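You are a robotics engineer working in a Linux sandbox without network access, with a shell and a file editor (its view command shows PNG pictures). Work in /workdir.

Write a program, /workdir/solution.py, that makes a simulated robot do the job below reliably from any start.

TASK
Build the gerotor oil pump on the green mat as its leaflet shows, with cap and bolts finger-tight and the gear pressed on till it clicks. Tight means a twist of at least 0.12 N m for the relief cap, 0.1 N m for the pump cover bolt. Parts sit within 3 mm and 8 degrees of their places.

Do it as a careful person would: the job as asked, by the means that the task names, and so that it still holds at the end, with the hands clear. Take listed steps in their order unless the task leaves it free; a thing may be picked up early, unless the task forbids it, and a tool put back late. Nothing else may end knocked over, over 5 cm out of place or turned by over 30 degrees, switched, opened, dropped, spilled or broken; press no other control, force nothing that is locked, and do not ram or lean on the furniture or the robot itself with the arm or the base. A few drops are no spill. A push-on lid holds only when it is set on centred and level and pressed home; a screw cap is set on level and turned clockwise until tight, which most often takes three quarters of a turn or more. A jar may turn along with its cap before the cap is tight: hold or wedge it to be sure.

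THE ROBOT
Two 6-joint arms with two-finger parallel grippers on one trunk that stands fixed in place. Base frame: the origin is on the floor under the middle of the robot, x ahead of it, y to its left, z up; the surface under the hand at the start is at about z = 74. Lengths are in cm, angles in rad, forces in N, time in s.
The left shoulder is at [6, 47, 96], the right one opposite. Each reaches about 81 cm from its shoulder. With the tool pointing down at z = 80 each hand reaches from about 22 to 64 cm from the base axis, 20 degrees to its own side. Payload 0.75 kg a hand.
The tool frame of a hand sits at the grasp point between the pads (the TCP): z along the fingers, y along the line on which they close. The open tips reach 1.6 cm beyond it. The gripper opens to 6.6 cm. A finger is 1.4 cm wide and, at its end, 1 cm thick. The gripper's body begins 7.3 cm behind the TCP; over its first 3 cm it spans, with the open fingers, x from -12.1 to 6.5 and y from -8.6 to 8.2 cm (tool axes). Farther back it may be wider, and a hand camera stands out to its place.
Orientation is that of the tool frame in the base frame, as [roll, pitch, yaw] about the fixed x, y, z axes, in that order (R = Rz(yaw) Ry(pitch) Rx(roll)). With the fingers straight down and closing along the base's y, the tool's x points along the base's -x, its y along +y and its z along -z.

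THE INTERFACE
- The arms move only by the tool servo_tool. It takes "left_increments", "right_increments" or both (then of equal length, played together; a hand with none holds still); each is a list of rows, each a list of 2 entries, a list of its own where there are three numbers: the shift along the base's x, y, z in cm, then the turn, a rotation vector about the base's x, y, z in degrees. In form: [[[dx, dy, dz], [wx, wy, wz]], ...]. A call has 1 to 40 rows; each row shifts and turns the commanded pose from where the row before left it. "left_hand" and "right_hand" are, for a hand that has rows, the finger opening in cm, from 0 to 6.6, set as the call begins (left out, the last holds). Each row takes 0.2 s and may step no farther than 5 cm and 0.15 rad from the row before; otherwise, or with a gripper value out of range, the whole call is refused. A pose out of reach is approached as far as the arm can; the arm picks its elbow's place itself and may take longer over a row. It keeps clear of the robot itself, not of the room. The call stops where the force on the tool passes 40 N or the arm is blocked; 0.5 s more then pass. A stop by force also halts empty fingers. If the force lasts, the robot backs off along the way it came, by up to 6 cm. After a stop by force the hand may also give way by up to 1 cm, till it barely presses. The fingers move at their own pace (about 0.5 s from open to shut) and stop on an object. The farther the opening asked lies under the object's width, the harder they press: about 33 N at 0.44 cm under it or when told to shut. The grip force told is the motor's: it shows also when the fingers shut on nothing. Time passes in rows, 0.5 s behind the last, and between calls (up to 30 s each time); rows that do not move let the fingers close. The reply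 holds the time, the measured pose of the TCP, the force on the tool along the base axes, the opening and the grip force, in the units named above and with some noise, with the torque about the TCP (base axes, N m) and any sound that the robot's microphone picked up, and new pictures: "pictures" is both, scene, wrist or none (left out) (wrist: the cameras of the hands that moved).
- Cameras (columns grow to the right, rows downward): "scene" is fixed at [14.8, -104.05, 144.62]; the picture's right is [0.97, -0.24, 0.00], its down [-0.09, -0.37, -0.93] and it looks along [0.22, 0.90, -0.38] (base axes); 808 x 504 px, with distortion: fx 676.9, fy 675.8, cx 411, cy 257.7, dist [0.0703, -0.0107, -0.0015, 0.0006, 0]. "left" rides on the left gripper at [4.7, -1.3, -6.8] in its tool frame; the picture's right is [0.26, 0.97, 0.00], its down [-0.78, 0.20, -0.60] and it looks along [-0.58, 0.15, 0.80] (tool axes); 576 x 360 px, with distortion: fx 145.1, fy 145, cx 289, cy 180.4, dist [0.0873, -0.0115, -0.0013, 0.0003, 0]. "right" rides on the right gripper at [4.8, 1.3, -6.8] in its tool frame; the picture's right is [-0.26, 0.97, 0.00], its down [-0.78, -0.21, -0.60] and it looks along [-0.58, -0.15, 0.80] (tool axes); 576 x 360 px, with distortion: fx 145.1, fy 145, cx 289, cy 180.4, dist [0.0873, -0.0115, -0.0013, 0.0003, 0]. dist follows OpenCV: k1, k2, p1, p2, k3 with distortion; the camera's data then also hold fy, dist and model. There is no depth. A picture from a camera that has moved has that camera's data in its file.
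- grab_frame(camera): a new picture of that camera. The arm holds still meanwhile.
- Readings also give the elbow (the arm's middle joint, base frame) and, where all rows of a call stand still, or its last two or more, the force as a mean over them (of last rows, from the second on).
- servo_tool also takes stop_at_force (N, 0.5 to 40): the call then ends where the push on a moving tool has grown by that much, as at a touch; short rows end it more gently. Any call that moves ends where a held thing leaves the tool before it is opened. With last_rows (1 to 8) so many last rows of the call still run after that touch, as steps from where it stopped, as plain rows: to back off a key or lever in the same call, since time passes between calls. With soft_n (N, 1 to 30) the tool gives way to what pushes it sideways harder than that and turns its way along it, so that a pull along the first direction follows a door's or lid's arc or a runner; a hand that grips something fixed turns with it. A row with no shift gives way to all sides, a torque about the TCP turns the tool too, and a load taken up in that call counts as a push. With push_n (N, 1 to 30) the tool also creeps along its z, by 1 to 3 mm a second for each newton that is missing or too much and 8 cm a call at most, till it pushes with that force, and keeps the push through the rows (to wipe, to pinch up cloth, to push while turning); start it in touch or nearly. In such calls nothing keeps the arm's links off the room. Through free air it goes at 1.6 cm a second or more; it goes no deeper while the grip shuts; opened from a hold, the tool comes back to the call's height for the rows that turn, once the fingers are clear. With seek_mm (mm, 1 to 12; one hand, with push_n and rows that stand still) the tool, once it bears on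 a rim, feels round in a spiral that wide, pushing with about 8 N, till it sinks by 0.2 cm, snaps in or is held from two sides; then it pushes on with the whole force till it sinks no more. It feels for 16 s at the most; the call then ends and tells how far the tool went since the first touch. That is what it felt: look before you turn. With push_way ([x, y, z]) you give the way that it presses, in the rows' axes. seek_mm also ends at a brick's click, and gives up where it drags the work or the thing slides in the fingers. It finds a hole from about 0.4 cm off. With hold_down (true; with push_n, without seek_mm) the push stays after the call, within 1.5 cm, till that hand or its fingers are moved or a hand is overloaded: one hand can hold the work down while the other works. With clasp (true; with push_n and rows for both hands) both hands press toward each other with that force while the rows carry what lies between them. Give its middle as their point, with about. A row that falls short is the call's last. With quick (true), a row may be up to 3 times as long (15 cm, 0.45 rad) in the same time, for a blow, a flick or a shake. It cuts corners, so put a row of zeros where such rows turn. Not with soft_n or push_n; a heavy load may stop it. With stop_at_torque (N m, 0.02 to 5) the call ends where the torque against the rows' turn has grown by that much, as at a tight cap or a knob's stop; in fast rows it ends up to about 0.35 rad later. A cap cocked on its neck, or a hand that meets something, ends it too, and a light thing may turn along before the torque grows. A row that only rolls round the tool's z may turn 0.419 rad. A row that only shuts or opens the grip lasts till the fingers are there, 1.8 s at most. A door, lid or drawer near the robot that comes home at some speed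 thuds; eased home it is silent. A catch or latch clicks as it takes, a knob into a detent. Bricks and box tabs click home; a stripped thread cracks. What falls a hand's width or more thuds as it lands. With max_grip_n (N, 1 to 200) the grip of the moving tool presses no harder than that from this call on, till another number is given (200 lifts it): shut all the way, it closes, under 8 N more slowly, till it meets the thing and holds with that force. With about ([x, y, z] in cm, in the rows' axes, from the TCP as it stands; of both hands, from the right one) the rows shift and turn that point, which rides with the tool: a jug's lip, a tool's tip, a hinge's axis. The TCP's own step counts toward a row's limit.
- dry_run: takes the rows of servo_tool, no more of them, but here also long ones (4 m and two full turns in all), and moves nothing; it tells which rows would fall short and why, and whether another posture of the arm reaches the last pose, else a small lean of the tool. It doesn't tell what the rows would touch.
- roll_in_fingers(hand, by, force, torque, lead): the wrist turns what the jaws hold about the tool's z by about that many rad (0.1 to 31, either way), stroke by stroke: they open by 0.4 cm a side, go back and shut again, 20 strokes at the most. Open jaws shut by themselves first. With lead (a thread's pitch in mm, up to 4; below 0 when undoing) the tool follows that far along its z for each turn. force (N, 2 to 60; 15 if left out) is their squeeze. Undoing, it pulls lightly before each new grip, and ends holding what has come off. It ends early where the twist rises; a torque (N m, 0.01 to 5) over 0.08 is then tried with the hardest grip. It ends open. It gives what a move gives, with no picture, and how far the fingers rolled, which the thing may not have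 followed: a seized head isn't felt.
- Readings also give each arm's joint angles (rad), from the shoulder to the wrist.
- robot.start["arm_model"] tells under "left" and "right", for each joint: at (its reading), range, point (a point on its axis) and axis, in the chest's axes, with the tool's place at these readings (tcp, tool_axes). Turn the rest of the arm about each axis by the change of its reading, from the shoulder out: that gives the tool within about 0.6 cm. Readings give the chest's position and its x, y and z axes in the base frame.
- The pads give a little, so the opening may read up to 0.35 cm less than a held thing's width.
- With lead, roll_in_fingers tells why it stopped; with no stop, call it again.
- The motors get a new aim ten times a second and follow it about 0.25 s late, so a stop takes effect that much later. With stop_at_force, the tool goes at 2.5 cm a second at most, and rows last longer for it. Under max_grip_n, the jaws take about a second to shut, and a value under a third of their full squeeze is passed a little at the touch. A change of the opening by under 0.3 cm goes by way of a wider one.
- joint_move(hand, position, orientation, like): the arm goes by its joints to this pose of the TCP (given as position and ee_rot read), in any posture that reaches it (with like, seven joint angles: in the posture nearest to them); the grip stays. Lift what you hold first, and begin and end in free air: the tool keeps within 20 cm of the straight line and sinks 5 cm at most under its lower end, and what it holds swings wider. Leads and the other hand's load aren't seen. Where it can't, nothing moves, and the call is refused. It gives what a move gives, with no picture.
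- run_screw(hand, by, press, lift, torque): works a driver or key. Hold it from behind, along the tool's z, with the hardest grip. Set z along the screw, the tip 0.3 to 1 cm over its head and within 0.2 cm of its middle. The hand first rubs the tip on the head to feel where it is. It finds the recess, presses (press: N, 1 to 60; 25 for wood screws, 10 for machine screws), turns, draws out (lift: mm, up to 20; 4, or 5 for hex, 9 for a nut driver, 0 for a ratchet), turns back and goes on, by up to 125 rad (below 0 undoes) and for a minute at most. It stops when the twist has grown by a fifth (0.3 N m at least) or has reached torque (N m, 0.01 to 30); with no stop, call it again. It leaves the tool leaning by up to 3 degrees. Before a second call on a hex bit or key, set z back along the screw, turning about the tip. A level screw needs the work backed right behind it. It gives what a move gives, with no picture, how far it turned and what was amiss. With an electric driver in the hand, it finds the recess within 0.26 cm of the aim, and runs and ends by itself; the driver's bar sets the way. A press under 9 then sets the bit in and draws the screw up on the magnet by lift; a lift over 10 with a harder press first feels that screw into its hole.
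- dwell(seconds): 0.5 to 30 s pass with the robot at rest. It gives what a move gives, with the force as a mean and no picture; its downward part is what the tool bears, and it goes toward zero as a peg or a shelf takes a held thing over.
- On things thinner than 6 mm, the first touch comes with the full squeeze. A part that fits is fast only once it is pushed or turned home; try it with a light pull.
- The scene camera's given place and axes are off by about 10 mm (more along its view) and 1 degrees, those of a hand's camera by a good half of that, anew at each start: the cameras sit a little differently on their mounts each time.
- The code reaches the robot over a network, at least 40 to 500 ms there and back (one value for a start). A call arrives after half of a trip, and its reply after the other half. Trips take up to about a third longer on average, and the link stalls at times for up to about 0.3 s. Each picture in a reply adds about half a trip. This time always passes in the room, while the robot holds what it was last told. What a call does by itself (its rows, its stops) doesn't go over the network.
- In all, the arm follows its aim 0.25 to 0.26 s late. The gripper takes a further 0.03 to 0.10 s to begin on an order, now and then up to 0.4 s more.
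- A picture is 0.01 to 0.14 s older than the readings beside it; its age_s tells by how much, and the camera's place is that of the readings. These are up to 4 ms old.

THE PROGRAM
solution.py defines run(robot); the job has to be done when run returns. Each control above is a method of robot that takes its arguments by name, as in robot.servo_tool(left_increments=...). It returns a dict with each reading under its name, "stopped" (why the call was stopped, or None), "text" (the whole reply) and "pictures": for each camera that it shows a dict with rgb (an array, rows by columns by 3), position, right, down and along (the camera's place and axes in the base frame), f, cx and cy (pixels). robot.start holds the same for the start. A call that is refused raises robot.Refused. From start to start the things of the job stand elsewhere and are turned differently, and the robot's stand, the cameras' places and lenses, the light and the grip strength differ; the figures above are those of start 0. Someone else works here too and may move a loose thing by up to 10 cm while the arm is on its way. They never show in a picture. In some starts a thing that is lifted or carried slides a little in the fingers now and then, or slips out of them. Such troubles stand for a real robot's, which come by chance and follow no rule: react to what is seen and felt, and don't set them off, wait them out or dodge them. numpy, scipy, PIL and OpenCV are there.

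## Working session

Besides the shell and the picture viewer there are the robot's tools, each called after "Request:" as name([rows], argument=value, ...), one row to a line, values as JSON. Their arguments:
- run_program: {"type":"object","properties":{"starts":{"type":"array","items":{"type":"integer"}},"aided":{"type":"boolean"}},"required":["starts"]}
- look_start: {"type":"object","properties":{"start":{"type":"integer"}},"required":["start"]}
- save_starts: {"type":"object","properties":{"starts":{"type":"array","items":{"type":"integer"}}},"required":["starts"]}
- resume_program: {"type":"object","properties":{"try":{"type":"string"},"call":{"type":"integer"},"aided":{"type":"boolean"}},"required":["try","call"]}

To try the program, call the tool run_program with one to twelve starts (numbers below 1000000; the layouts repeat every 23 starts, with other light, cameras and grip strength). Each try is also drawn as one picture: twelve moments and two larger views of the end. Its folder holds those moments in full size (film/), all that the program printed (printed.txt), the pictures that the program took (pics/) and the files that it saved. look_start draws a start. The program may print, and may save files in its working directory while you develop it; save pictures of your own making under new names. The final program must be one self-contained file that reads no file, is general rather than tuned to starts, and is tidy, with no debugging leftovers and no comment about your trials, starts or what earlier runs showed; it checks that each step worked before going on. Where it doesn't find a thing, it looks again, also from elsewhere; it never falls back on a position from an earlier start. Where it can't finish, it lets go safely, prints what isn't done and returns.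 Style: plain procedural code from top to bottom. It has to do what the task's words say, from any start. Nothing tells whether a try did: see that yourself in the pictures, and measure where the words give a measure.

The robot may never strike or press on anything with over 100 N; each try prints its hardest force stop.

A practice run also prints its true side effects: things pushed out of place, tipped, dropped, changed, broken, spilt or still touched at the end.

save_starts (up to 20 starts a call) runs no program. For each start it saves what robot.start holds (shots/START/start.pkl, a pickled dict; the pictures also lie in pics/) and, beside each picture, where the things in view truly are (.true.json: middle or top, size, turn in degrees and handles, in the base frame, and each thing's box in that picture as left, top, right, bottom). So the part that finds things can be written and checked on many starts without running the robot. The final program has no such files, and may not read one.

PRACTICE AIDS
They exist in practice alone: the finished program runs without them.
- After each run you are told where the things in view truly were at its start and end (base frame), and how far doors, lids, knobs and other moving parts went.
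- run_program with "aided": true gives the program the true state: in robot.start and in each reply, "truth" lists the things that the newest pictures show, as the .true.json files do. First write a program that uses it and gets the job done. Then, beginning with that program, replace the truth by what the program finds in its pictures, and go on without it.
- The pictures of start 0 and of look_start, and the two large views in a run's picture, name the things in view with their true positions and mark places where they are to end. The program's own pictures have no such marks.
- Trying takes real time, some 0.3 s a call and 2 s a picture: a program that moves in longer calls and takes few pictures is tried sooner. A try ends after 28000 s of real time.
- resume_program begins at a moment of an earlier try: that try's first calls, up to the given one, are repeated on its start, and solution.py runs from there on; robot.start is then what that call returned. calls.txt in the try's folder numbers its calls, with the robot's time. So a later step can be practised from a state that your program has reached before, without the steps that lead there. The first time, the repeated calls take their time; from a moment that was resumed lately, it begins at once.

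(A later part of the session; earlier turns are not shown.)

```bash
cd /workdir && cat src/s6_move.py src/s7_plan.py
```

```text
# ---------------------------------------------------------------- moving an arm
# A joint follows its aim only outside a dead band. Its sag is the middle of that band, its slack the aim's place in it.

DOWN = np.diag([-1.0, 1.0, -1.0])
STIFFNESS = np.array([4300, 21000, 45000, 2000, 3700, 1900])
ROLL = np.eye(6)[5]
WIDE, WRIST, ARM = 6.6, 20.0, 60.6


def drive(hand, path, opening=None, **options):
    """Leads the joints' aim along a path, one row for each of its points."""
    arm = world[hand]
    poses = [forward(arm["chain"], joints)[0] for joints in [arm["aim"], *path]]
    steps = [gap(pose, after).round(9) for pose, after in zip(poses, poses[1:])]
    rows = [[step[:3].tolist(), np.degrees(step[3:]).tolist()] for step in steps]
    if opening is not None:
        options[hand + "_hand"] = float(np.clip(opening, 0, WIDE))
    for first in range(0, len(rows), 40):
        reply = world["robot"].servo_tool(**{hand + "_increments": rows[first:first + 40]}, **options)
        take_readings(reply)
        world["heard"] += str(reply.get("heard") or "")
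        arm["aim"] = path[min(first + 40, len(path)) - 1]
        if reply["stopped"]:
            arm["aim"], arm["sag"] = arm["joints"], np.zeros(6)
        for name in children_of(hand):
            if arm["opening"] < 0.5 or "left the tool" in (reply["stopped"] or ""):
                note_loss(name)
                raise RuntimeError(f"the {name} slipped out of the fingers")
        if reply["stopped"]:
            break
    return reply


def pause(hand, rows=1, opening=None, **options):
    return drive(hand, [world[hand]["aim"]] * rows, opening, **options)


def slack_of(hand):
    return world[hand]["aim"] - world[hand]["joints"] - world[hand]["sag"]


def tool_pose(tips, facing, tilt=0.0):
    """The tool with its fingertips at a point, its camera looking along a heading and its fingers tilted that way."""
    return frame(tips, turn(UP * facing) @ turn((0, -tilt, 0)) @ DOWN) @ frame(-TIP)


def facing_of(tool):
    return np.arctan2(-tool[0, 1], tool[1, 1])


def from_shoulder(hand, point):
    """How far a point lies from the shoulder, level, and along which heading."""
    x, y = point[:2] - world[hand]["chain"]["points"][1, :2]
    return np.hypot(x, y), np.arctan2(y, x)


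def postures(hand, tools):
    """For any number of tool poses: how far the wrist is from the shoulder, and the rough joint angles, elbow up."""
    across, ahead = tools[..., :3, 1], tools[..., :3, 2]
    wrist = tools[..., :3, 3] - WRIST * ahead - world[hand]["chain"]["points"][1]
    stretch = np.linalg.norm(wrist, axis=-1)
    bearing, rise = np.arctan2(wrist[..., 1], wrist[..., 0]), np.arcsin(wrist[..., 2] / stretch)
    bend = np.arccos(np.minimum(stretch / ARM, 1))
    forearm = np.stack([np.cos(bend - rise) * np.cos(bearing), np.cos(bend - rise) * np.sin(bearing), np.sin(rise - bend)], -1)
    side = np.stack([-np.sin(bearing), np.cos(bearing), 0 * bearing], -1)
    hinge = np.cross(forearm, ahead)
    return stretch, np.stack([-bearing, np.pi / 2 - 0.2 - rise - bend, 2 * bend + 0.2,
                              np.arctan2(-(side * ahead).sum(-1), (side * hinge).sum(-1)),
                              np.arccos(np.clip((forearm * ahead).sum(-1), -1, 1)),
                              np.arctan2((np.cross(hinge, ahead) * across).sum(-1), (hinge * across).sum(-1))], -1)


def joints_for(hand, goal):
    """The readings at which the tool truly stands at the goal, or None if the arm can't get there."""
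    arm = world[hand]
    goal = goal @ inverse(world["pose"][hand + " play"] @ world["pose"][hand])
    joints = solve_joints(arm["chain"], goal, postures(hand, goal)[1] + [0, -0.02, 0.04, 0, 0, 0])
    if joints is None:
        return None
    joints = joints - arm["error"]
    low, high = arm["chain"]["range"].T
    return joints if (joints > low + 0.08).all() and (joints < high - 0.01).all() else None


def turn_joints(hand, change, pace=2.5, free=True, **options):
    """Turns the joints by so much, taking up their slack first. A move in free air shows where their bands end."""
    arm = world[hand]
    start, way = arm["joints"], np.sign(change) * (np.abs(change) > 1e-4)
    first = arm["aim"] + way * np.maximum(0, 0.9 * arm["band"] - way * slack_of(hand))
    poses = [forward(arm["chain"], first + change * share)[0] for share in np.linspace(0, 1, 7)]
    steps = np.array([gap(pose, after) for pose, after in zip(poses, poses[1:])])
    count = int(6 * max(np.linalg.norm(steps[:, :3], axis=1).max() / pace, np.linalg.norm(steps[:, 3:], axis=1).max() / 0.1)) + 1
    reply = drive(hand, [first + change * row / count for row in range(int(count < 4), count + 1)], **options)
    if reply["stopped"]:
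        raise RuntimeError(f"the {hand} arm was stopped: {reply['stopped']}")
    if free:
        moved, slack, band = way * (arm["joints"] - start), slack_of(hand), arm["band"]
        trust = np.clip(moved / 0.05, 0.4, 1) * (moved > 0.004)
        surprise = slack - np.clip(slack + trust * (way * band - slack), -band, band)
        if np.abs(change).max() < 0.08:
            arm["band"] = np.clip(band + way * surprise / 2, 0.85 * BAND, 1.45 * BAND)
        arm["sag"] = arm["sag"] + surprise - way * (arm["band"] - band)
    return reply


def move(hand, goal, **options):
    joints = joints_for(hand, goal)
    if joints is None:
        raise RuntimeError(f"the {hand} arm can't reach a pose")
    return turn_joints(hand, joints - world[hand]["joints"], **options)


def miss_of(hand, goal, point=TIP):
    """The shift that a point of the tool lacks, and the turn that the tool lacks, to a goal."""
    return gap(where(hand) @ frame(point), goal @ frame(point))


def rates_at(hand, point=TIP):
    """The shift of a point of the tool, and the tool's turn, for a step of each joint."""
    pose, rates = forward(world[hand]["chain"], world[hand]["joints"] + world[hand]["error"])
    rates[:3] += np.cross(rates[3:].T, pose[:3, :3] @ point).T
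    return rates


def joint_steps(hand, step, allowed, point, sticky):
    """The joints' change for a step of a point of the tool. Sticky joints are left alone where the others can do."""
    step, rates = step / allowed, rates_at(hand, point) / allowed[:, None]
    change = np.linalg.solve(rates.T @ rates + np.eye(6), rates.T @ step)
    for joint in sticky:
        others = rates * (np.arange(6) != joint)
        without = np.linalg.solve(others.T @ others + np.eye(6), others.T @ step)
        if length(others @ without - step) < 0.75:
            rates, change = others, without
    return change


def settle(hand, goal, point=TIP, tolerance=0.06, level=0.3, tries=5):
    """Creeps up on a goal in free air until a point of the tool is within the tolerance of its place sideways.
    The shoulder, which sticks the most, always comes from above."""
    allowed = np.array([tolerance, tolerance, level, 0.022, 0.022, tolerance / 6])
    for _ in range(tries):
        miss = miss_of(hand, goal, point)
        if max(length(miss[:2]) / tolerance, np.abs(miss / allowed).max()) < 1:
            return
        change = joint_steps(hand, miss, allowed, point, (1, 2, 5, 3, 0))
        if change[1] < -1e-4:
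            turn_joints(hand, change + np.array([0, -0.025, 0, 0, 0.025, 0]))
            move(hand, goal, pace=0.6)
        else:
            turn_joints(hand, 0.85 * change)


def pressure(hand):
    """With how many newtons the hand presses down, by how far its aim lies beyond the dead bands."""
    rates, slack, band = rates_at(hand)[2], slack_of(hand), world[hand]["band"]
    return -rates @ (slack - np.clip(slack, -band, band)) / (rates ** 2 / STIFFNESS).sum()


def pressing_aim(hand, force):
    """The aim at which the hand, where it stands, presses straight down with this force."""
    arm, rates = world[hand], rates_at(hand)[2]
    return arm["joints"] + arm["sag"] - force * rates / STIFFNESS - np.sign(force * rates) * arm["band"] * (np.abs(rates) > 12)


def press(hand, force):
    return drive(hand, np.linspace(world[hand]["aim"], pressing_aim(hand, force), 3 + int(force / 4))[1:])


def lower(hand, goal, point=TIP, force=4.0):
    """Goes down to a goal in short steps, or till it presses with this force. Tells how far it stays above the goal."""
    for _ in range(20):
        miss = miss_of(hand, goal, point)
        if miss[2] > -0.08 or pressure(hand) > force:
            break
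        step = np.r_[0.8 * miss[:2], max(miss[2], -0.5), 0.5 * miss[3:5], 0.7 * miss[5]]
        change = joint_steps(hand, step, np.array([0.04, 0.04, 0.08, 0.015, 0.015, 0.01]), point, (2, 5, 3, 0))
        turn_joints(hand, change, pace=0.3, free=False)
    return -miss_of(hand, goal, point)[2]
# ---------------------------------------------------------------- reach and room

REACH = 59.0
CORNERS = np.array([(x, side * y, z) for side in (-1, 1) for x, y, z in ((7, 2.8, -6.5), (-12.3, 3, -9.5), (0, 8.7, -7.2))])


def tilt_of(tools):
    return np.arccos(np.clip(-tools[..., 2, 2], -1, 1))


def awkwardness(hand, tools):
    """A cost for each of any number of tool poses; endless where the arm can't go or the gripper meets the mat."""
    stretch, joints = postures(hand, tools)
    twist, pitch, roll = np.abs(joints[..., 3]), joints[..., 4], np.abs(joints[..., 5])
    lowest = tools[..., 2, 3] + (tools[..., 2, :3] @ CORNERS.T).min(-1)
    possible = (stretch < REACH) & (stretch > 24) & (pitch > 0.25) & (pitch < 2) & (twist < 1.9) & (roll < 2.4)
    possible &= (lowest > MAT + 0.8) & (joints[..., 1] < 1.18)
    cost = 2 * tilt_of(tools) + 0.4 * twist + 0.2 * roll + 2 * np.maximum(0, 0.6 - pitch) + 0.1 * np.maximum(0, stretch - 56)
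    cost += 10 * np.maximum(0, joints[..., 1] - 1.1)
    return np.where(possible, cost, np.inf)


def raised(hand, tool, height):
    """The tool so much higher, and drawn toward the shoulder if it would be out of reach there."""
    tool = frame(UP * height) @ tool
    stretch, joints = postures(hand, tool)
    return frame(-1.1 * max(0.0, stretch - REACH - 0.4) * heading(-joints[0])) @ tool


def points_on(names):
    return np.vstack([np.zeros((0, 3))] + [carry(where(name), shape_of(name)["edges"][::3, :3]) for name in names])


def standing(skip=()):
    """The things that are known and not in a hand."""
    return [name for name in THINGS if known(name) and name not in skip and world["parent"][name] not in HANDS]


def obstacles(skip=()):
    return np.vstack([world["walls"], points_on(standing(skip))])


def room_round(tool, boxes, points):
    """The least distance from boxes in the tool's frame to the points."""
    local = carry(inverse(tool), points)
    local = local[(np.abs(local - (-2, 0, -7)) < (14, 12, 17)).all(1), None]
    outside = np.maximum(np.maximum(boxes[:, :, 0] - local, local - boxes[:, :, 1]), 0)
    return np.sqrt((outside ** 2).sum(2).min(initial=81))


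def best_of(hand, tools, costs, boxes, points):
    """The cost and the index of the best of these tool poses, with heed to the room round the gripper."""
    costs, best = costs + awkwardness(hand, tools), (np.inf, None)
    for index in np.argsort(costs)[:150]:
        if costs[index] >= best[0]:
            break
        room = room_round(tools[index], boxes, points)
        cost = costs[index] + 0.5 / min(room + 1e-6, 2) - 0.25
        if room > 0.25 and cost < best[0]:
            best = cost, index
    return best


def travel(hand, goal, opening=None):
    """Goes up, across and down to a pose in free air, no higher than it takes to clear everything on the way."""
    arm, start, points = world[hand], where(hand), obstacles()
    boxes = gripper_boxes(max(arm["opening"], opening or 0))
    for name in children_of(hand):
        outline = carry(world["pose"][name], shape_of(name)["edges"][:, :3])
        boxes = np.vstack([boxes, np.c_[outline.min(0), outline.max(0)][None]])
    ways = []
    for level in max(start[2, 3], goal[2, 3]) + np.arange(0, 14, 1.5):
        ends = [raised(hand, pose, level - pose[2, 3]) for pose in (start, goal)]
        joints = [joints_for(hand, pose) for pose in ends]
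        if joints[0] is None or joints[1] is None:
            continue
        tools = np.array([forward(arm["chain"], step + arm["error"])[0] for step in np.linspace(*joints, 16)])
        lowest = tools[:, 2, 3] + (tools[:, None, 2, :3, None] * boxes).min(3).sum(2).min(1)
        room = min(lowest.min() - MAT, *(room_round(tool, boxes, points) for tool in tools))
        ways.append((room - 0.03 * level, level, ends))
        if room > 1.5:
            break
    if not ways:
        raise RuntimeError(f"the {hand} arm has no way to go")
    _, level, ends = max(ways, key=lambda way: way[0])
    if level > start[2, 3] + 0.5:
        move(hand, ends[0], pace=1.5)
    if level > goal[2, 3] + 0.5:
        move(hand, ends[1], opening=opening)
    move(hand, goal, pace=2.5 if level <= goal[2, 3] + 0.5 else 1.5, opening=opening)


def side_of(hand):
    return 1 if hand == "left" else -1


def park(hand):
    travel(hand, tool_pose((24, 34 * side_of(hand), MAT + 30), -0.7 * side_of(hand)))


def call_on(hand):
    """Only one arm is over the mat at a time."""
    if world["working"] != hand:
        park(HANDS[hand == "left"])
        world["working"] = hand

# ---------------------------------------------------------------- grips and places

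TILTS = np.array([0, 0.13, 0.25, 0.36, 0.47, 0.58, 0.69, 0.8])
# For each kind: the fingertips' height on it, its width there, the hand's facings, and the cost of fitting it aslant.
HOLDS = {"outer rotor": (0.6, 5.5, range(0, 360, 20), 12), "inner rotor": (2.1, 1.2, range(0, 360, 20), 4),
         "plunger": (0.65, 1.2, range(0, 360, 20), 5), "spring": (1.35, 1.1, range(0, 360, 20), 4),
         "gear": (1.05, 2.18, range(0, 360, 20), 4), "cap": (0.5, 2.17, range(0, 360, 60), 6),
         "bolt": (0.52, 1.3, range(0, 360, 60), 4), "cover": (0.85, 2.76, range(0, 360, 15), 4),
         "body": (1.6, 1.1, (), 0)}


def lying(pose):
    return pose[2, 2] < 0.7


def grips_of(name, pose):
    """The tool's poses, in the part's own frame, for all grips on a part that rests as this pose does."""
    height, _, facings, _ = HOLDS[kind_of(name)]
    holds = [(UP * height, facing, tilt) for facing in np.radians(facings) for tilt in TILTS]
    if name == "body":
        holds = [(heading(angle) * (3.43 + ECCENTRIC * np.cos(angle) / 2) + UP * height, angle + side * np.pi / 2, tilt)
                 for angle in np.radians([-90, 40, 48, 56, 124, 132, 140]) for side in (-1, 1) for tilt in TILTS]
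    if lying(pose):
        above = np.arctan2(pose[2, 1], pose[2, 0])
        holds = [(UP * height, above + np.pi * (side > 0), side * (lean_of(pose) - tilt)) for side in (-1, 1) for tilt in TILTS]
    grips = np.array([tool_pose(point + 0.35 * abs(np.sin(tilt)) * UP + 0.3 * np.sin(tilt) * heading(facing), facing, tilt)
                      for point, facing, tilt in holds])
    tools = pose @ grips
    lowest = tools[:, 2, 3] + tools[:, 2, :3] @ TIP - 0.5 * np.abs(tools[:, 2, 0])
    grips[:, :3, 3] += np.maximum(0, MAT + 0.15 - lowest)[:, None] * pose[2, :3]
    return grips


def opening_for(name):
    return min(WIDE, HOLDS[kind_of(name)][1] + 1.4)


def best_grip(hand, name, grips, costs):
    points = obstacles([name] + children_of(name) + [world["parent"][name]])
    return best_of(hand, where(name) @ grips, costs, gripper_boxes(opening_for(name)), points)


def pump_at(site):
    """Points on the finished pump."""
    return carry(site, np.vstack([shape_of(name)["edges"][::5, :3] + seat for name, seat in {"body": 0, **SEATS}.items()]))


def hemmed_in(site):
    """The loose parts that neither hand would get at with the finished pump at this site."""
    def free(hand, name):
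        tools, points = where(name) @ grips_of(name, where(name)), np.vstack([obstacles([name, "body"]), pump_at(site)])
        return best_of(hand, tools, 0, gripper_boxes(opening_for(name)) + (-0.3, 0.3), points)[1] is not None
    return [name for name in children_of(None) if name in SEATS and not any(free(hand, name) for hand in HANDS)]


def seats_of(name):
    """The poses on the body, as it is believed to be, in which a part may end up."""
    x, y, z = SEATS[name]
    yaws = np.arange(18) * np.pi / 9
    if name == "inner rotor":
        yaws = 1.25 * yaw_of(world["pose"]["outer rotor"]) + np.arange(4) * np.pi / 2
    if name == "cover":
        yaws = (0, np.pi)
    return np.array([upright(x, y, z, yaw) for yaw in yaws])


def fitting_costs(name, grips):
    """How awkward it is for the main hand to fit a part with each of these grips."""
    cost = HOLDS[kind_of(name)][3] * tilt_of(grips)
    if world["parent"].get("outer rotor") != "body" and name != "outer rotor":
        return cost
    return cost + awkwardness(world["main"], (where("body") @ seats_of(name))[:, None] @ grips).min(0)


def headroom(points):
    """How far points on the mat lie from the leaflet at the height of the gripper's body."""
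    return cKDTree(world["walls"][np.abs(world["walls"][:, 2] - MAT - 15) < 2, :2]).query(points)[0]


def site_costs(hand, places):
    """How ill a hand can work from straight above on a body at each of these places."""
    points = (places @ np.array([[*SEATS[name], 1] for name in ("cap", "bolt 1", "bolt 2", "gear")]).T)[:, :2].transpose(0, 2, 1)
    far = np.linalg.norm(points - world[hand]["chain"]["points"][1, :2], axis=2)
    free = headroom(points).min(1)
    cost = 0.25 * np.maximum(0, far.max(1) - 53) + 0.2 * np.maximum(0, 34 - far.min(1)) + 0.3 * np.maximum(0, 16 - free)
    return np.where((far.max(1) < 57) & (far.min(1) > 26) & (free > 13.5), cost, 12 + far.max(1) / 4)


def place_costs(name, places):
    """What it would still take to fit a part that rested, in like manner, at each of these places."""
    hand = world["main"]
    if name == "body":
        return site_costs(hand, places)
    grips = grips_of(name, places[0])
    costs = (awkwardness(hand, places[:, None] @ grips) + fitting_costs(name, grips)).min(1)
    costs += 0.3 * np.maximum(0, 18 - headroom(places[:, :2, 3]))
    return np.minimum(costs, 12 + np.linalg.norm(places[:, :2, 3] - world[hand]["chain"]["points"][1, :2], axis=1) / 4)


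def footprints(name, places):
    outline = shape_of(name)["edges"][:, :3] @ places[0, :3, :3].T
    outline = outline[np.argmax(outline[:, :2] @ ring(1, count=20).T, axis=0)] @ places[0, :3, :3]
    return (places[:, :2, :3] @ np.vstack([outline, outline / 2]).T + places[:, :2, 3:]).transpose(0, 2, 1)


def clearances(name, places, points):
    return cKDTree(points[:, :2]).query(footprints(name, places))[0].min(1)


def mat_places(name, rest):
    """A grid of places wholly on the green mat for a part that rests like this pose."""
    pose, half = world["mat"]
    steps = [np.linspace(-size, size, int(size / 0.9)) for size in half]
    spots = np.array([pose @ frame((x, y, 0)) for x in steps[0] for y in steps[1]])
    turns = np.array([upright(0, 0, rest[2, 3] - MAT, yaw) @ frame(axes=rest) for yaw in np.arange(12) * np.pi / 6])
    places = (spots[:, None] @ turns).reshape(-1, 4, 4)
    inside = np.abs((footprints(name, places) - pose[:2, 3]) @ pose[:2, :2]) < half - (1.5 if name == "body" else 0.5)
    return places[inside.all((1, 2))]


def best_shift(name, keep_clear=np.zeros((0, 3))):
    """(cost, hand, grip, place) for the best way to set a part down elsewhere."""
    pose, grips = where(name), grips_of(name, where(name))
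    rests = [pose] * int(lying(pose)) + [upright(0, 0, MAT)] * (kind_of(name) not in ("bolt", "inner rotor"))
    others, best = np.vstack([points_on(standing([name] + children_of(name))), keep_clear]), (np.inf, None, None, None)
    boxes, points = gripper_boxes(opening_for(name)), obstacles([name] + children_of(name))
    for rest in rests:
        places = mat_places(name, rest)
        room = clearances(name, places, others)
        places, room = places[room > 2.6], room[room > 2.6]
        if not len(places):
            continue
        costs = place_costs(name, places) + 2.5 / np.minimum(room, 6) + 0.015 * np.linalg.norm(places[:, :3, 3] - pose[:3, 3], axis=1)
        for hand in HANDS:
            onward = (awkwardness(hand, places[:, None] @ grips) + costs[:, None]).min(0)
            for _ in range(3):
                cost, index = best_grip(hand, name, grips, onward)
                if index is None or cost >= best[0]:
                    break
                rest_cost, place = best_of(hand, places @ grips[index], costs, boxes, points)
                cost += rest_cost - onward[index] + 0.5 * (hand != world["main"])
                if cost < best[0]:
                    best = cost, hand, grips[index], places[place]
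                onward[index] = np.inf
    return best


def best_site(hand, bother=1.5):
    """(cost, place, parts in the way) for where this hand had best build the pump, if it is such a bother to move the body."""
    places = np.concatenate([where("body")[None], mat_places("body", upright(0, 0, MAT))])
    elsewhere = np.arange(len(places)) > 0
    needed = np.where(elsewhere, 2.7, 2.0)
    costs = site_costs(hand, places) + np.where(clearances("body", places, points_on(["rack"])) > needed, 0, np.inf)
    loose = [name for name in standing(["body", "rack"]) if world["parent"][name] is None]
    blocked = np.array([clearances("body", places, points_on([name])) < needed for name in loose]).reshape(len(loose), len(places))
    costs += 1.5 * blocked.sum(0) + bother * elsewhere
    best = np.argmin(costs)
    return costs[best], places[best], [name for name, hit in zip(loose, blocked[:, best]) if hit]


def choose_arm():
    """The arm that builds the pump is the one that gets best at the rack, the parts and a site for the body."""
    costs = {}
    for hand in HANDS:
        costs[hand] = best_site(hand)[0]
        for name in SEATS:
            grips = grips_of(name, where(name))
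            cost = (awkwardness(hand, where(name) @ grips) + HOLDS[kind_of(name)][3] * tilt_of(grips)).min()
            costs[hand] += min(cost, 30 if name in RACK_HOLES else 3)
    world["main"] = min(HANDS, key=costs.get)
```

```bash
cd /workdir && cat src/s8_find.py
```

```text
# ---------------------------------------------------------------- finding things

TOP_CELL = 0.2
GREEN, GREY, BRASS, RED = range(4)
PAINTS = {"cap": BRASS, "plunger": BRASS, "bolt": BRASS, "spring": RED}
# The turn in degrees after which a kind looks the same, and how it may lie when it has fallen over: lean and roll.
PERIODS = {"outer rotor": 72, "inner rotor": 90, "cover": 180, "cap": 60, "bolt": 60, "gear": 15, "plunger": 1, "spring": 1}
FALLEN = {"plunger": [(90, 0)], "spring": [(90, 0)], "cap": [(90, 30)], "bolt": [(73, 0), (102, 30)],
          "inner rotor": [(90, 45), (103, 45)]}
SURVEY = [((36, 15, 20), 0.0), ((49, 18, 19), 0.0), ((56, 21, 19), 0.33)]


def picture_by(hand):
    return hand_view(hand, pause(hand, pictures="wrist")["pictures"][hand])


def measure_all(view):
    """The things that a picture shows where they are believed to be."""
    names = sorted(filter(known, THINGS), key=lambda name: -prominence(view, name))
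    return [name for name in names if measure(view, name)]


def look(hand):
    return measure_all(picture_by(hand))


def paint_of(name):
    return PAINTS.get(kind_of(name), GREY)


def ramp(value, low, high):
    return np.clip((value - low) / (high - low), 0, 1)


def hues(colours):
    """The logarithms of red over green and of blue over green."""
    return np.log((np.maximum(colours[..., ::2], 0) + 4.0) / (np.maximum(colours[..., 1:2], 0) + 4.0))


def colour_cast(pictures):
    """The hues that grey has in a camera."""
    colours = np.vstack([picture["rgb"][:150:3, ::3].reshape(-1, 3) for picture in pictures])
    found, cast = hues(colours[(colours.min(1) > 60) & (colours.max(1) < 245)]), np.zeros(2)
    for _ in range(5):
        cast = np.median(found[np.linalg.norm(found - cast, axis=1) < 0.2], axis=0)
    return cast


def painted(view):
    """For each pixel, how much it looks like the green mat, grey metal, brass and the red spring."""
    if "paint" not in view:
        red, blue = (hues(view["tone"]) - world[view["hand"]]["cast"]).transpose(2, 0, 1)
        ruddy = ramp(red + 0.35 * np.minimum(blue, 0), 0.15, 0.35)
        brass = ramp(blue, -0.2, -0.45) * ramp(red, -0.12, -0.02) * (1 - ruddy)
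        grey = ramp(red, -0.21, -0.11) * (1 - np.maximum(brass, ruddy))
        view["paint"] = np.float32(np.dstack([ramp(red, -0.12, -0.2) * ramp(blue, 0.06, 0.0), grey, brass, ruddy]))
    return view["paint"]


def disc(size):
    return cv2.getStructuringElement(cv2.MORPH_ELLIPSE, (size, size))


def from_above(view, centre, half):
    """The picture's paints laid out on a level square just over the mat, with the cells that are in clear sight,
    those that show the green mat, and those within its outline."""
    camera = where(view["hand"]) @ inverse(view["back"])
    steps = np.arange(-half, half, TOP_CELL)
    x, y = np.meshgrid(centre[0] + steps, centre[1] + steps)
    grid = np.dstack([x, y, np.full_like(x, MAT + 1)])
    points = carry(inverse(camera), grid)
    pixels = project(view, points)
    seen = in_sight(view, points, pixels) & (np.linalg.norm(points, axis=2) < 14 + 1.1 * (camera[2, 3] - MAT))
    seen = cv2.erode(seen.astype(np.float32), disc(5))
    paint = sample(painted(view), pixels, cv2.INTER_LINEAR)
    _, patches, sizes, _ = cv2.connectedComponentsWithStats(cv2.erode(np.uint8(paint[..., GREEN] * seen > 0.5), disc(3)))
    green, within = (patches > 0) & (sizes[patches, cv2.CC_STAT_AREA] > 12 / TOP_CELL ** 2), np.zeros_like(seen)
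    if green.any():
        cv2.fillConvexPoly(within, cv2.convexHull(cv2.findNonZero(np.uint8(green))), 1)
    return {"grid": grid, "eye": camera[:3, 3], "paint": paint, "seen": seen, "green": green, "within": within}


def cells_of(top, name, pose):
    """The cells of a view from above that a thing covers."""
    rays = carry(pose, shape_of(name)["bulk"]) - top["eye"]
    spots = top["eye"] + rays * np.minimum((MAT + 1 - top["eye"][2]) / np.minimum(rays[:, 2:], -1e-3), 3)
    return np.rint((spots - top["grid"][0, 0])[:, :2] / TOP_CELL).astype(int)


def likeness(top, signed, name, pose, reach=7):
    """How well a thing's silhouette, shifted by some cells, covers its paint and no more; and the pose so shifted.
    The signed cells are 1 on its paint, -1 on any other, and 0 where that can't be told."""
    cells = cells_of(top, name, pose)
    low = cells.min(0) - 6
    mask = np.zeros((cells.max(0) + 7 - low)[::-1], np.float32)
    mask[cells[:, 1] - low[1], cells[:, 0] - low[0]] = 1
    mask = cv2.morphologyEx(mask, cv2.MORPH_CLOSE, disc(3))
    band = cv2.dilate(mask, disc(9)) - cv2.dilate(mask, disc(3))
    window = cv2.warpAffine(signed, np.c_[np.eye(2), reach - low], (mask.shape[1] + 2 * reach, mask.shape[0] + 2 * reach))
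    pattern = (mask / mask.sum() - band / band.sum()) / 2
    agree, told = (cv2.matchTemplate(*pair, cv2.TM_CCORR) for pair in ((window, pattern), (np.abs(window), np.abs(pattern))))
    _, score, _, shift = cv2.minMaxLoc(agree / (0.25 + 0.75 * told))
    return score, frame((*(np.array(shift) - reach) * TOP_CELL, 0)) @ pose


def rests_of(name, fallen):
    """Poses in which a thing may rest on the mat with its middle, or the rack with its spring, over the origin."""
    kind, rests = kind_of(name), []
    ways = [(0, 0)] * (kind not in ("bolt", "inner rotor")) + FALLEN.get(kind, []) * fallen
    for lean, roll in np.radians(ways):
        axes = turn((0, lean, 0)) @ turn(UP * roll)
        middle = RACK_HOLES["spring"][:3, 3] if name == "rack" else axes @ shape_of(name)["bulk"].mean(0)
        rest = frame((-middle[0], -middle[1], MAT - (shape_of(name)["edges"][:, :3] @ axes[2]).min()), axes)
        period, step = (360, 15) if lean else (PERIODS.get(kind, 360), 3 if name == "rack" else 9)
        rests += [upright(0, 0, 0, yaw) @ rest for yaw in np.radians(np.arange(0, period, step))]
    return rests


def guesses_for(view, name, near, radius, fallen):
    """(likeness, pose) for the patches of a thing's paint that look the most like it, the best first."""
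    top = from_above(view, near, radius + 8)
    free = np.ones_like(top["seen"])
    for other in THINGS:
        if known(other) and other not in [name] + children_of(name) and paint_of(other) == paint_of(name):
            cells = np.clip(cells_of(top, other, where(other)), 0, len(free) - 1)
            free[cells[:, 1], cells[:, 0]] = 0
    margin = 1 if paint_of(name) == GREY else 61 if fallen else 21
    shown = top["seen"] * cv2.erode(free, disc(5)) * cv2.dilate(top["within"], np.ones((margin, margin), np.uint8))
    signed = (2 * top["paint"][..., paint_of(name)] - 1) * shown
    beacon = "spring" if name == "rack" else name
    size = np.ptp(shape_of(beacon)["bulk"][:, :2], axis=0).min() / TOP_CELL
    paint = top["paint"][..., paint_of(beacon)] * shown
    peaks = cv2.GaussianBlur(paint, (0, 0), 0.35 * size) - 0.7 * cv2.GaussianBlur(paint, (0, 0), 0.8 * size)
    likely = (np.linalg.norm(top["grid"][..., :2] - near[:2], axis=2) < radius) & (peaks > 0.06)
    rows, columns = np.nonzero(likely & (peaks == cv2.dilate(peaks, disc(9))))
    guesses, rests = [], rests_of(name, fallen)
    for index in np.argsort(-peaks[rows, columns])[:6]:
        place = frame((*top["grid"][rows[index], columns[index], :2], 0))
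        guesses += sorted((likeness(top, signed, name, place @ rest) for rest in rests), key=lambda guess: -guess[0])[:5]
    return sorted((guess for guess in guesses if guess[0] > 0.45), key=lambda guess: -guess[0])[:10]


def suppose(name, pose):
    """Takes a thing that has just been spotted to be at about this pose."""
    stand(name, pose, (5, 0.2), 0.1 if lying(pose) and kind_of(name) in ("bolt", "inner rotor") else 0.002)
    if name == "rack":
        for part, hole in RACK_HOLES.items():
            set_node(part, "rack", hole, [0.08, 0.08, 0.03, 0.003, 0.003, 0.05])


def paint_share(view, name, pose):
    """How much of a thing's upper part, at a pose in the camera, has the thing's paint."""
    bulk = shape_of(name)["bulk"]
    points = carry(pose, bulk[bulk[:, 2] > bulk[:, 2].max() - 0.3] * (0.7, 0.7, 1))
    pixels = project(view, points)
    return float(np.mean(sample(painted(view), pixels, cv2.INTER_LINEAR)[:, paint_of(name)] * in_sight(view, points, pixels)))


def spot(view, name, near, radius, fallen=False):
    """Looks for a loose thing afresh, by its paint and its edges. Gives the best find's merit and pose."""
    before = {"pose": dict(world["pose"]), "parent": dict(world["parent"]), "spread": world["spread"].copy()}
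    best = (0.0, None)
    for like, pose in guesses_for(view, name, near, radius, fallen):
        suppose(name, pose)
        fit = match(view, name, 3)
        if name == "rack":
            like = min(paint_share(view, part, fit["pose"] @ RACK_HOLES[part]) for part in ("bolt 1", "bolt 2", "spring"))
        merit = (0.4 * like + 0.6 * fit["score"]) * (fit["strain"] < 20 and like > 0.33)
        if merit > best[0]:
            best = merit, pose
    world.update(before)
    return best


def detect(view, name, near, radius, fallen=False):
    """Tells whether a loose thing is spotted in the picture; if so, it is believed to be there."""
    merit, pose = spot(view, name, near, radius, fallen)
    if merit > 0.62:
        suppose(name, pose)
        measure(view, name, 3)
        measure(view, name, 3)
    return bool(merit > 0.62)


def measure_turned(view, name):
    """Like measure, for a part that may have turned about its axis by any amount."""
    period = np.radians(PERIODS[kind_of(name)])
    count, scores = int(period / 0.2) + 1, []
    doubt(name, [0, 0, 0, 0, 0, 0.1])
    for _ in range(count):
        scores.append(match(view, name)["score"])
        displace(name, upright(0, 0, 0, period / count))
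    displace(name, upright(0, 0, 0, wrap(np.argmax(scores) * period / count, period) - period))
    return measure(view, name)


def dense_span(values):
    counts, steps = np.histogram(values, np.arange(values.min(), values.max() + 1, 0.5))
    return steps[np.flatnonzero(counts > 0.1 * counts.max())[[0, -1]]] + (0, 0.5)


def outline_mat(greens):
    """Takes the green mat's outline from the points seen on it, and fences off the leaflet behind it and the next mat."""
    pose, rack = upright(0, 0, MAT, yaw_of(where("rack"))), where("rack")[:3, 3]
    low, high = np.transpose([dense_span(values) for values in carry(inverse(pose), greens).T[:2]])
    pose, half = pose @ frame((*(low + high) / 2, 0)), (high - low) / 2
    back = -np.sign(carry(inverse(pose), rack)[1])
    profile = [(0.7, z) for z in range(9)] + [(1.3 + 0.725 * z, 8 + z) for z in range(27)]
    leaflet = [(x, back * (half[1] + y), z) for x in np.arange(-40, 40, 1.5) for y, z in profile]
    profile = [(5, z) for z in range(8)] + [(x, 8.2) for x in np.arange(5, 25, 1.5)]
    other_kit = [(half[0] + x, y, z) for y in np.arange(-half[1], half[1], 1.5) for x, z in profile]
    world["mat"], world["walls"] = (pose, half), carry(pose, leaflet + other_kit)


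def survey_poses(hand, aside=0.0):
    sign = side_of(hand)
    return [tool_pose((x, sign * y, MAT + z), sign * (aside - 0.15), tilt) for (x, y, z), tilt in SURVEY]


def green_points(view):
    top = from_above(view, where(view["hand"])[:3, 3], 34)
    return top["eye"] + (top["grid"][top["green"]][::7] - top["eye"]) * (1 + 1 / (top["eye"][2] - MAT - 1))


def review(views):
    """Goes through the pictures again, starting from the best guess so far, as the filter errs after large corrections."""
    joints = {hand: world[hand]["joints"] for hand in HANDS}
    for hand in HANDS:
        doubt_arm(hand)
    for name in children_of(None):
        suppose(name, upright(*where(name)[:2, 3], MAT, yaw_of(where(name))))
    for view in views:
        world[view["hand"]]["joints"] = view["joints"]
        set_node(view["hand"] + " play", view["hand"] + " joints", np.eye(4), PLAY)
        view["things"] = [name for name in view["things"] if measure(view, name, 5)]
        view["green"] = green_points(view) if view["things"] else np.zeros((0, 3))
    for hand in HANDS:
        world[hand]["joints"] = joints[hand]
        set_node(hand + " play", hand + " joints", np.eye(4), PLAY)


def take_stock(view):
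    """The things that a picture shows, known ones and new ones."""
    things = measure_all(view)
    if things or not any(known(name) and prominence(view, name) > 2 for name in THINGS):
        for name in THINGS:
            if not known(name) and name not in RACK_HOLES and (paint_of(name) == GREY or known("rack")):
                things += [name] * detect(view, name, where(view["hand"])[:3, 3], 30)
    return things


def survey():
    """Both hands calibrate their cameras and look over the mat until the whole kit is known."""
    views = []
    for aside in (0.0, -0.6, 0.5):
        for hand in HANDS[::1 if world["working"] == "left" else -1]:
            call_on(hand)
            poses, pictures = survey_poses(hand, aside), [world["robot"].start["pictures"][hand]]
            if not aside:
                for pose in poses[::-1]:
                    move(hand, pose, opening=WIDE)
                    pictures.append(pause(hand, pictures="wrist")["pictures"][hand])
                world[hand]["mount"] = find_mount(pictures, world[hand]["mount"], world[hand]["opening"])[0]
                world[hand]["cast"] = colour_cast(pictures)
            for pose in poses:
                move(hand, pose)
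                views.append(picture_by(hand))
                views[-1]["things"] = take_stock(views[-1])
                review(views)
        if all(map(known, THINGS)) and all(sum(view["hand"] == hand for view in views if view["things"]) > 1 for hand in HANDS):
            return outline_mat(np.vstack([view["green"] for view in views]))
    raise RuntimeError("not found: " + (", ".join(name for name in THINGS if not known(name)) or "the kit, by one hand"))


def view_over(hand, point, distance, turned=0.0):
    """(cost, pose) for a hand to have a point in clear sight from this far, turned about so from its bearing."""
    facings = from_shoulder(hand, point)[1] + turned + np.array([0, -0.4, 0.4, -0.8, 0.8])
    sight = frame(TIP - (4.75 - 0.26 * distance, 0, 0.97 * distance - 6.75))
    tools = np.array([tool_pose(point, facing, tilt) @ sight for facing in facings for tilt in TILTS])
    costs = np.repeat([0, 0.2, 0.2, 0.4, 0.4], len(TILTS))
    cost, index = best_of(hand, tools, costs, gripper_boxes(WIDE) + (-0.7, 0.7), obstacles())
    return cost, None if index is None else tools[index]


def view_of(point, distance, turned=0.0):
    """A picture of a point, by the main hand unless that is free and the other gets there much better; or None."""
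    main = world["main"]
    hands = [main] if children_of(main) else HANDS
    views = [(*view_over(hand, point, distance, turned), hand) for hand in hands]
    _, pose, hand = min(views, key=lambda view: view[0] + 2.5 * (view[2] != world["working"]))
    if pose is None:
        return None
    call_on(hand)
    travel(hand, pose, None if children_of(hand) else WIDE)
    return picture_by(hand)


def top_of(name):
    return np.r_[where(name)[:2, 3], points_on([name] + children_of(name))[:, 2].max()]


def inspect(name):
    """Takes a close look at a loose part. If it isn't there, looks round about and then over the whole mat."""
    mat, half = world["mat"]
    sweep = [carry(mat, (x * half[0], y * half[1], 0)) for x, y in ((0.5, 0.5), (0.5, -0.5), (-0.5, -0.5), (-0.5, 0.5))]
    last = np.r_[where(name)[:2, 3], MAT]
    for point, turned in [(None, 0), (last, 0.0), (last, 0.9), (last, -0.9)] + [(point, 0.0) for point in sweep]:
        if point is not None:
            view = view_of(point, 25, turned)
            if view is None or not look_for(view, name, point, 25):
                continue
        for distance in (12, 17):
            view = view_of(top_of(name), distance)
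            if view is not None and look_for(view, name, where(name)[:3, 3], 12):
                return
    raise RuntimeError(f"the {name} was not found")


def look_for(view, name, near, radius):
    for other in THINGS:
        if other not in [name] + children_of(name):
            measure(view, other)
    return detect(view, name, near, radius, True)


def note_loss(name):
    """A part that has left the fingers is taken to be beneath them, in its hole if it was over one."""
    pose = where(name)
    homes = {"rack": RACK_HOLES[name][:3, 3] if name in RACK_HOLES else None, "body": SEATS.get(name)}
    for parent, home in homes.items():
        if home is not None and length((carry(where(parent), home) - pose[:3, 3])[:2]) < 1.0 and not lying(pose):
            return set_node(name, parent, upright(*home, yaw_of(relate(parent, name)[0])), [0.08, 0.08, 0.5, 0.02, 0.02, 0.1])
    stand(name, upright(*pose[:2, 3], MAT, yaw_of(pose)), (1.0, 0.2))
```

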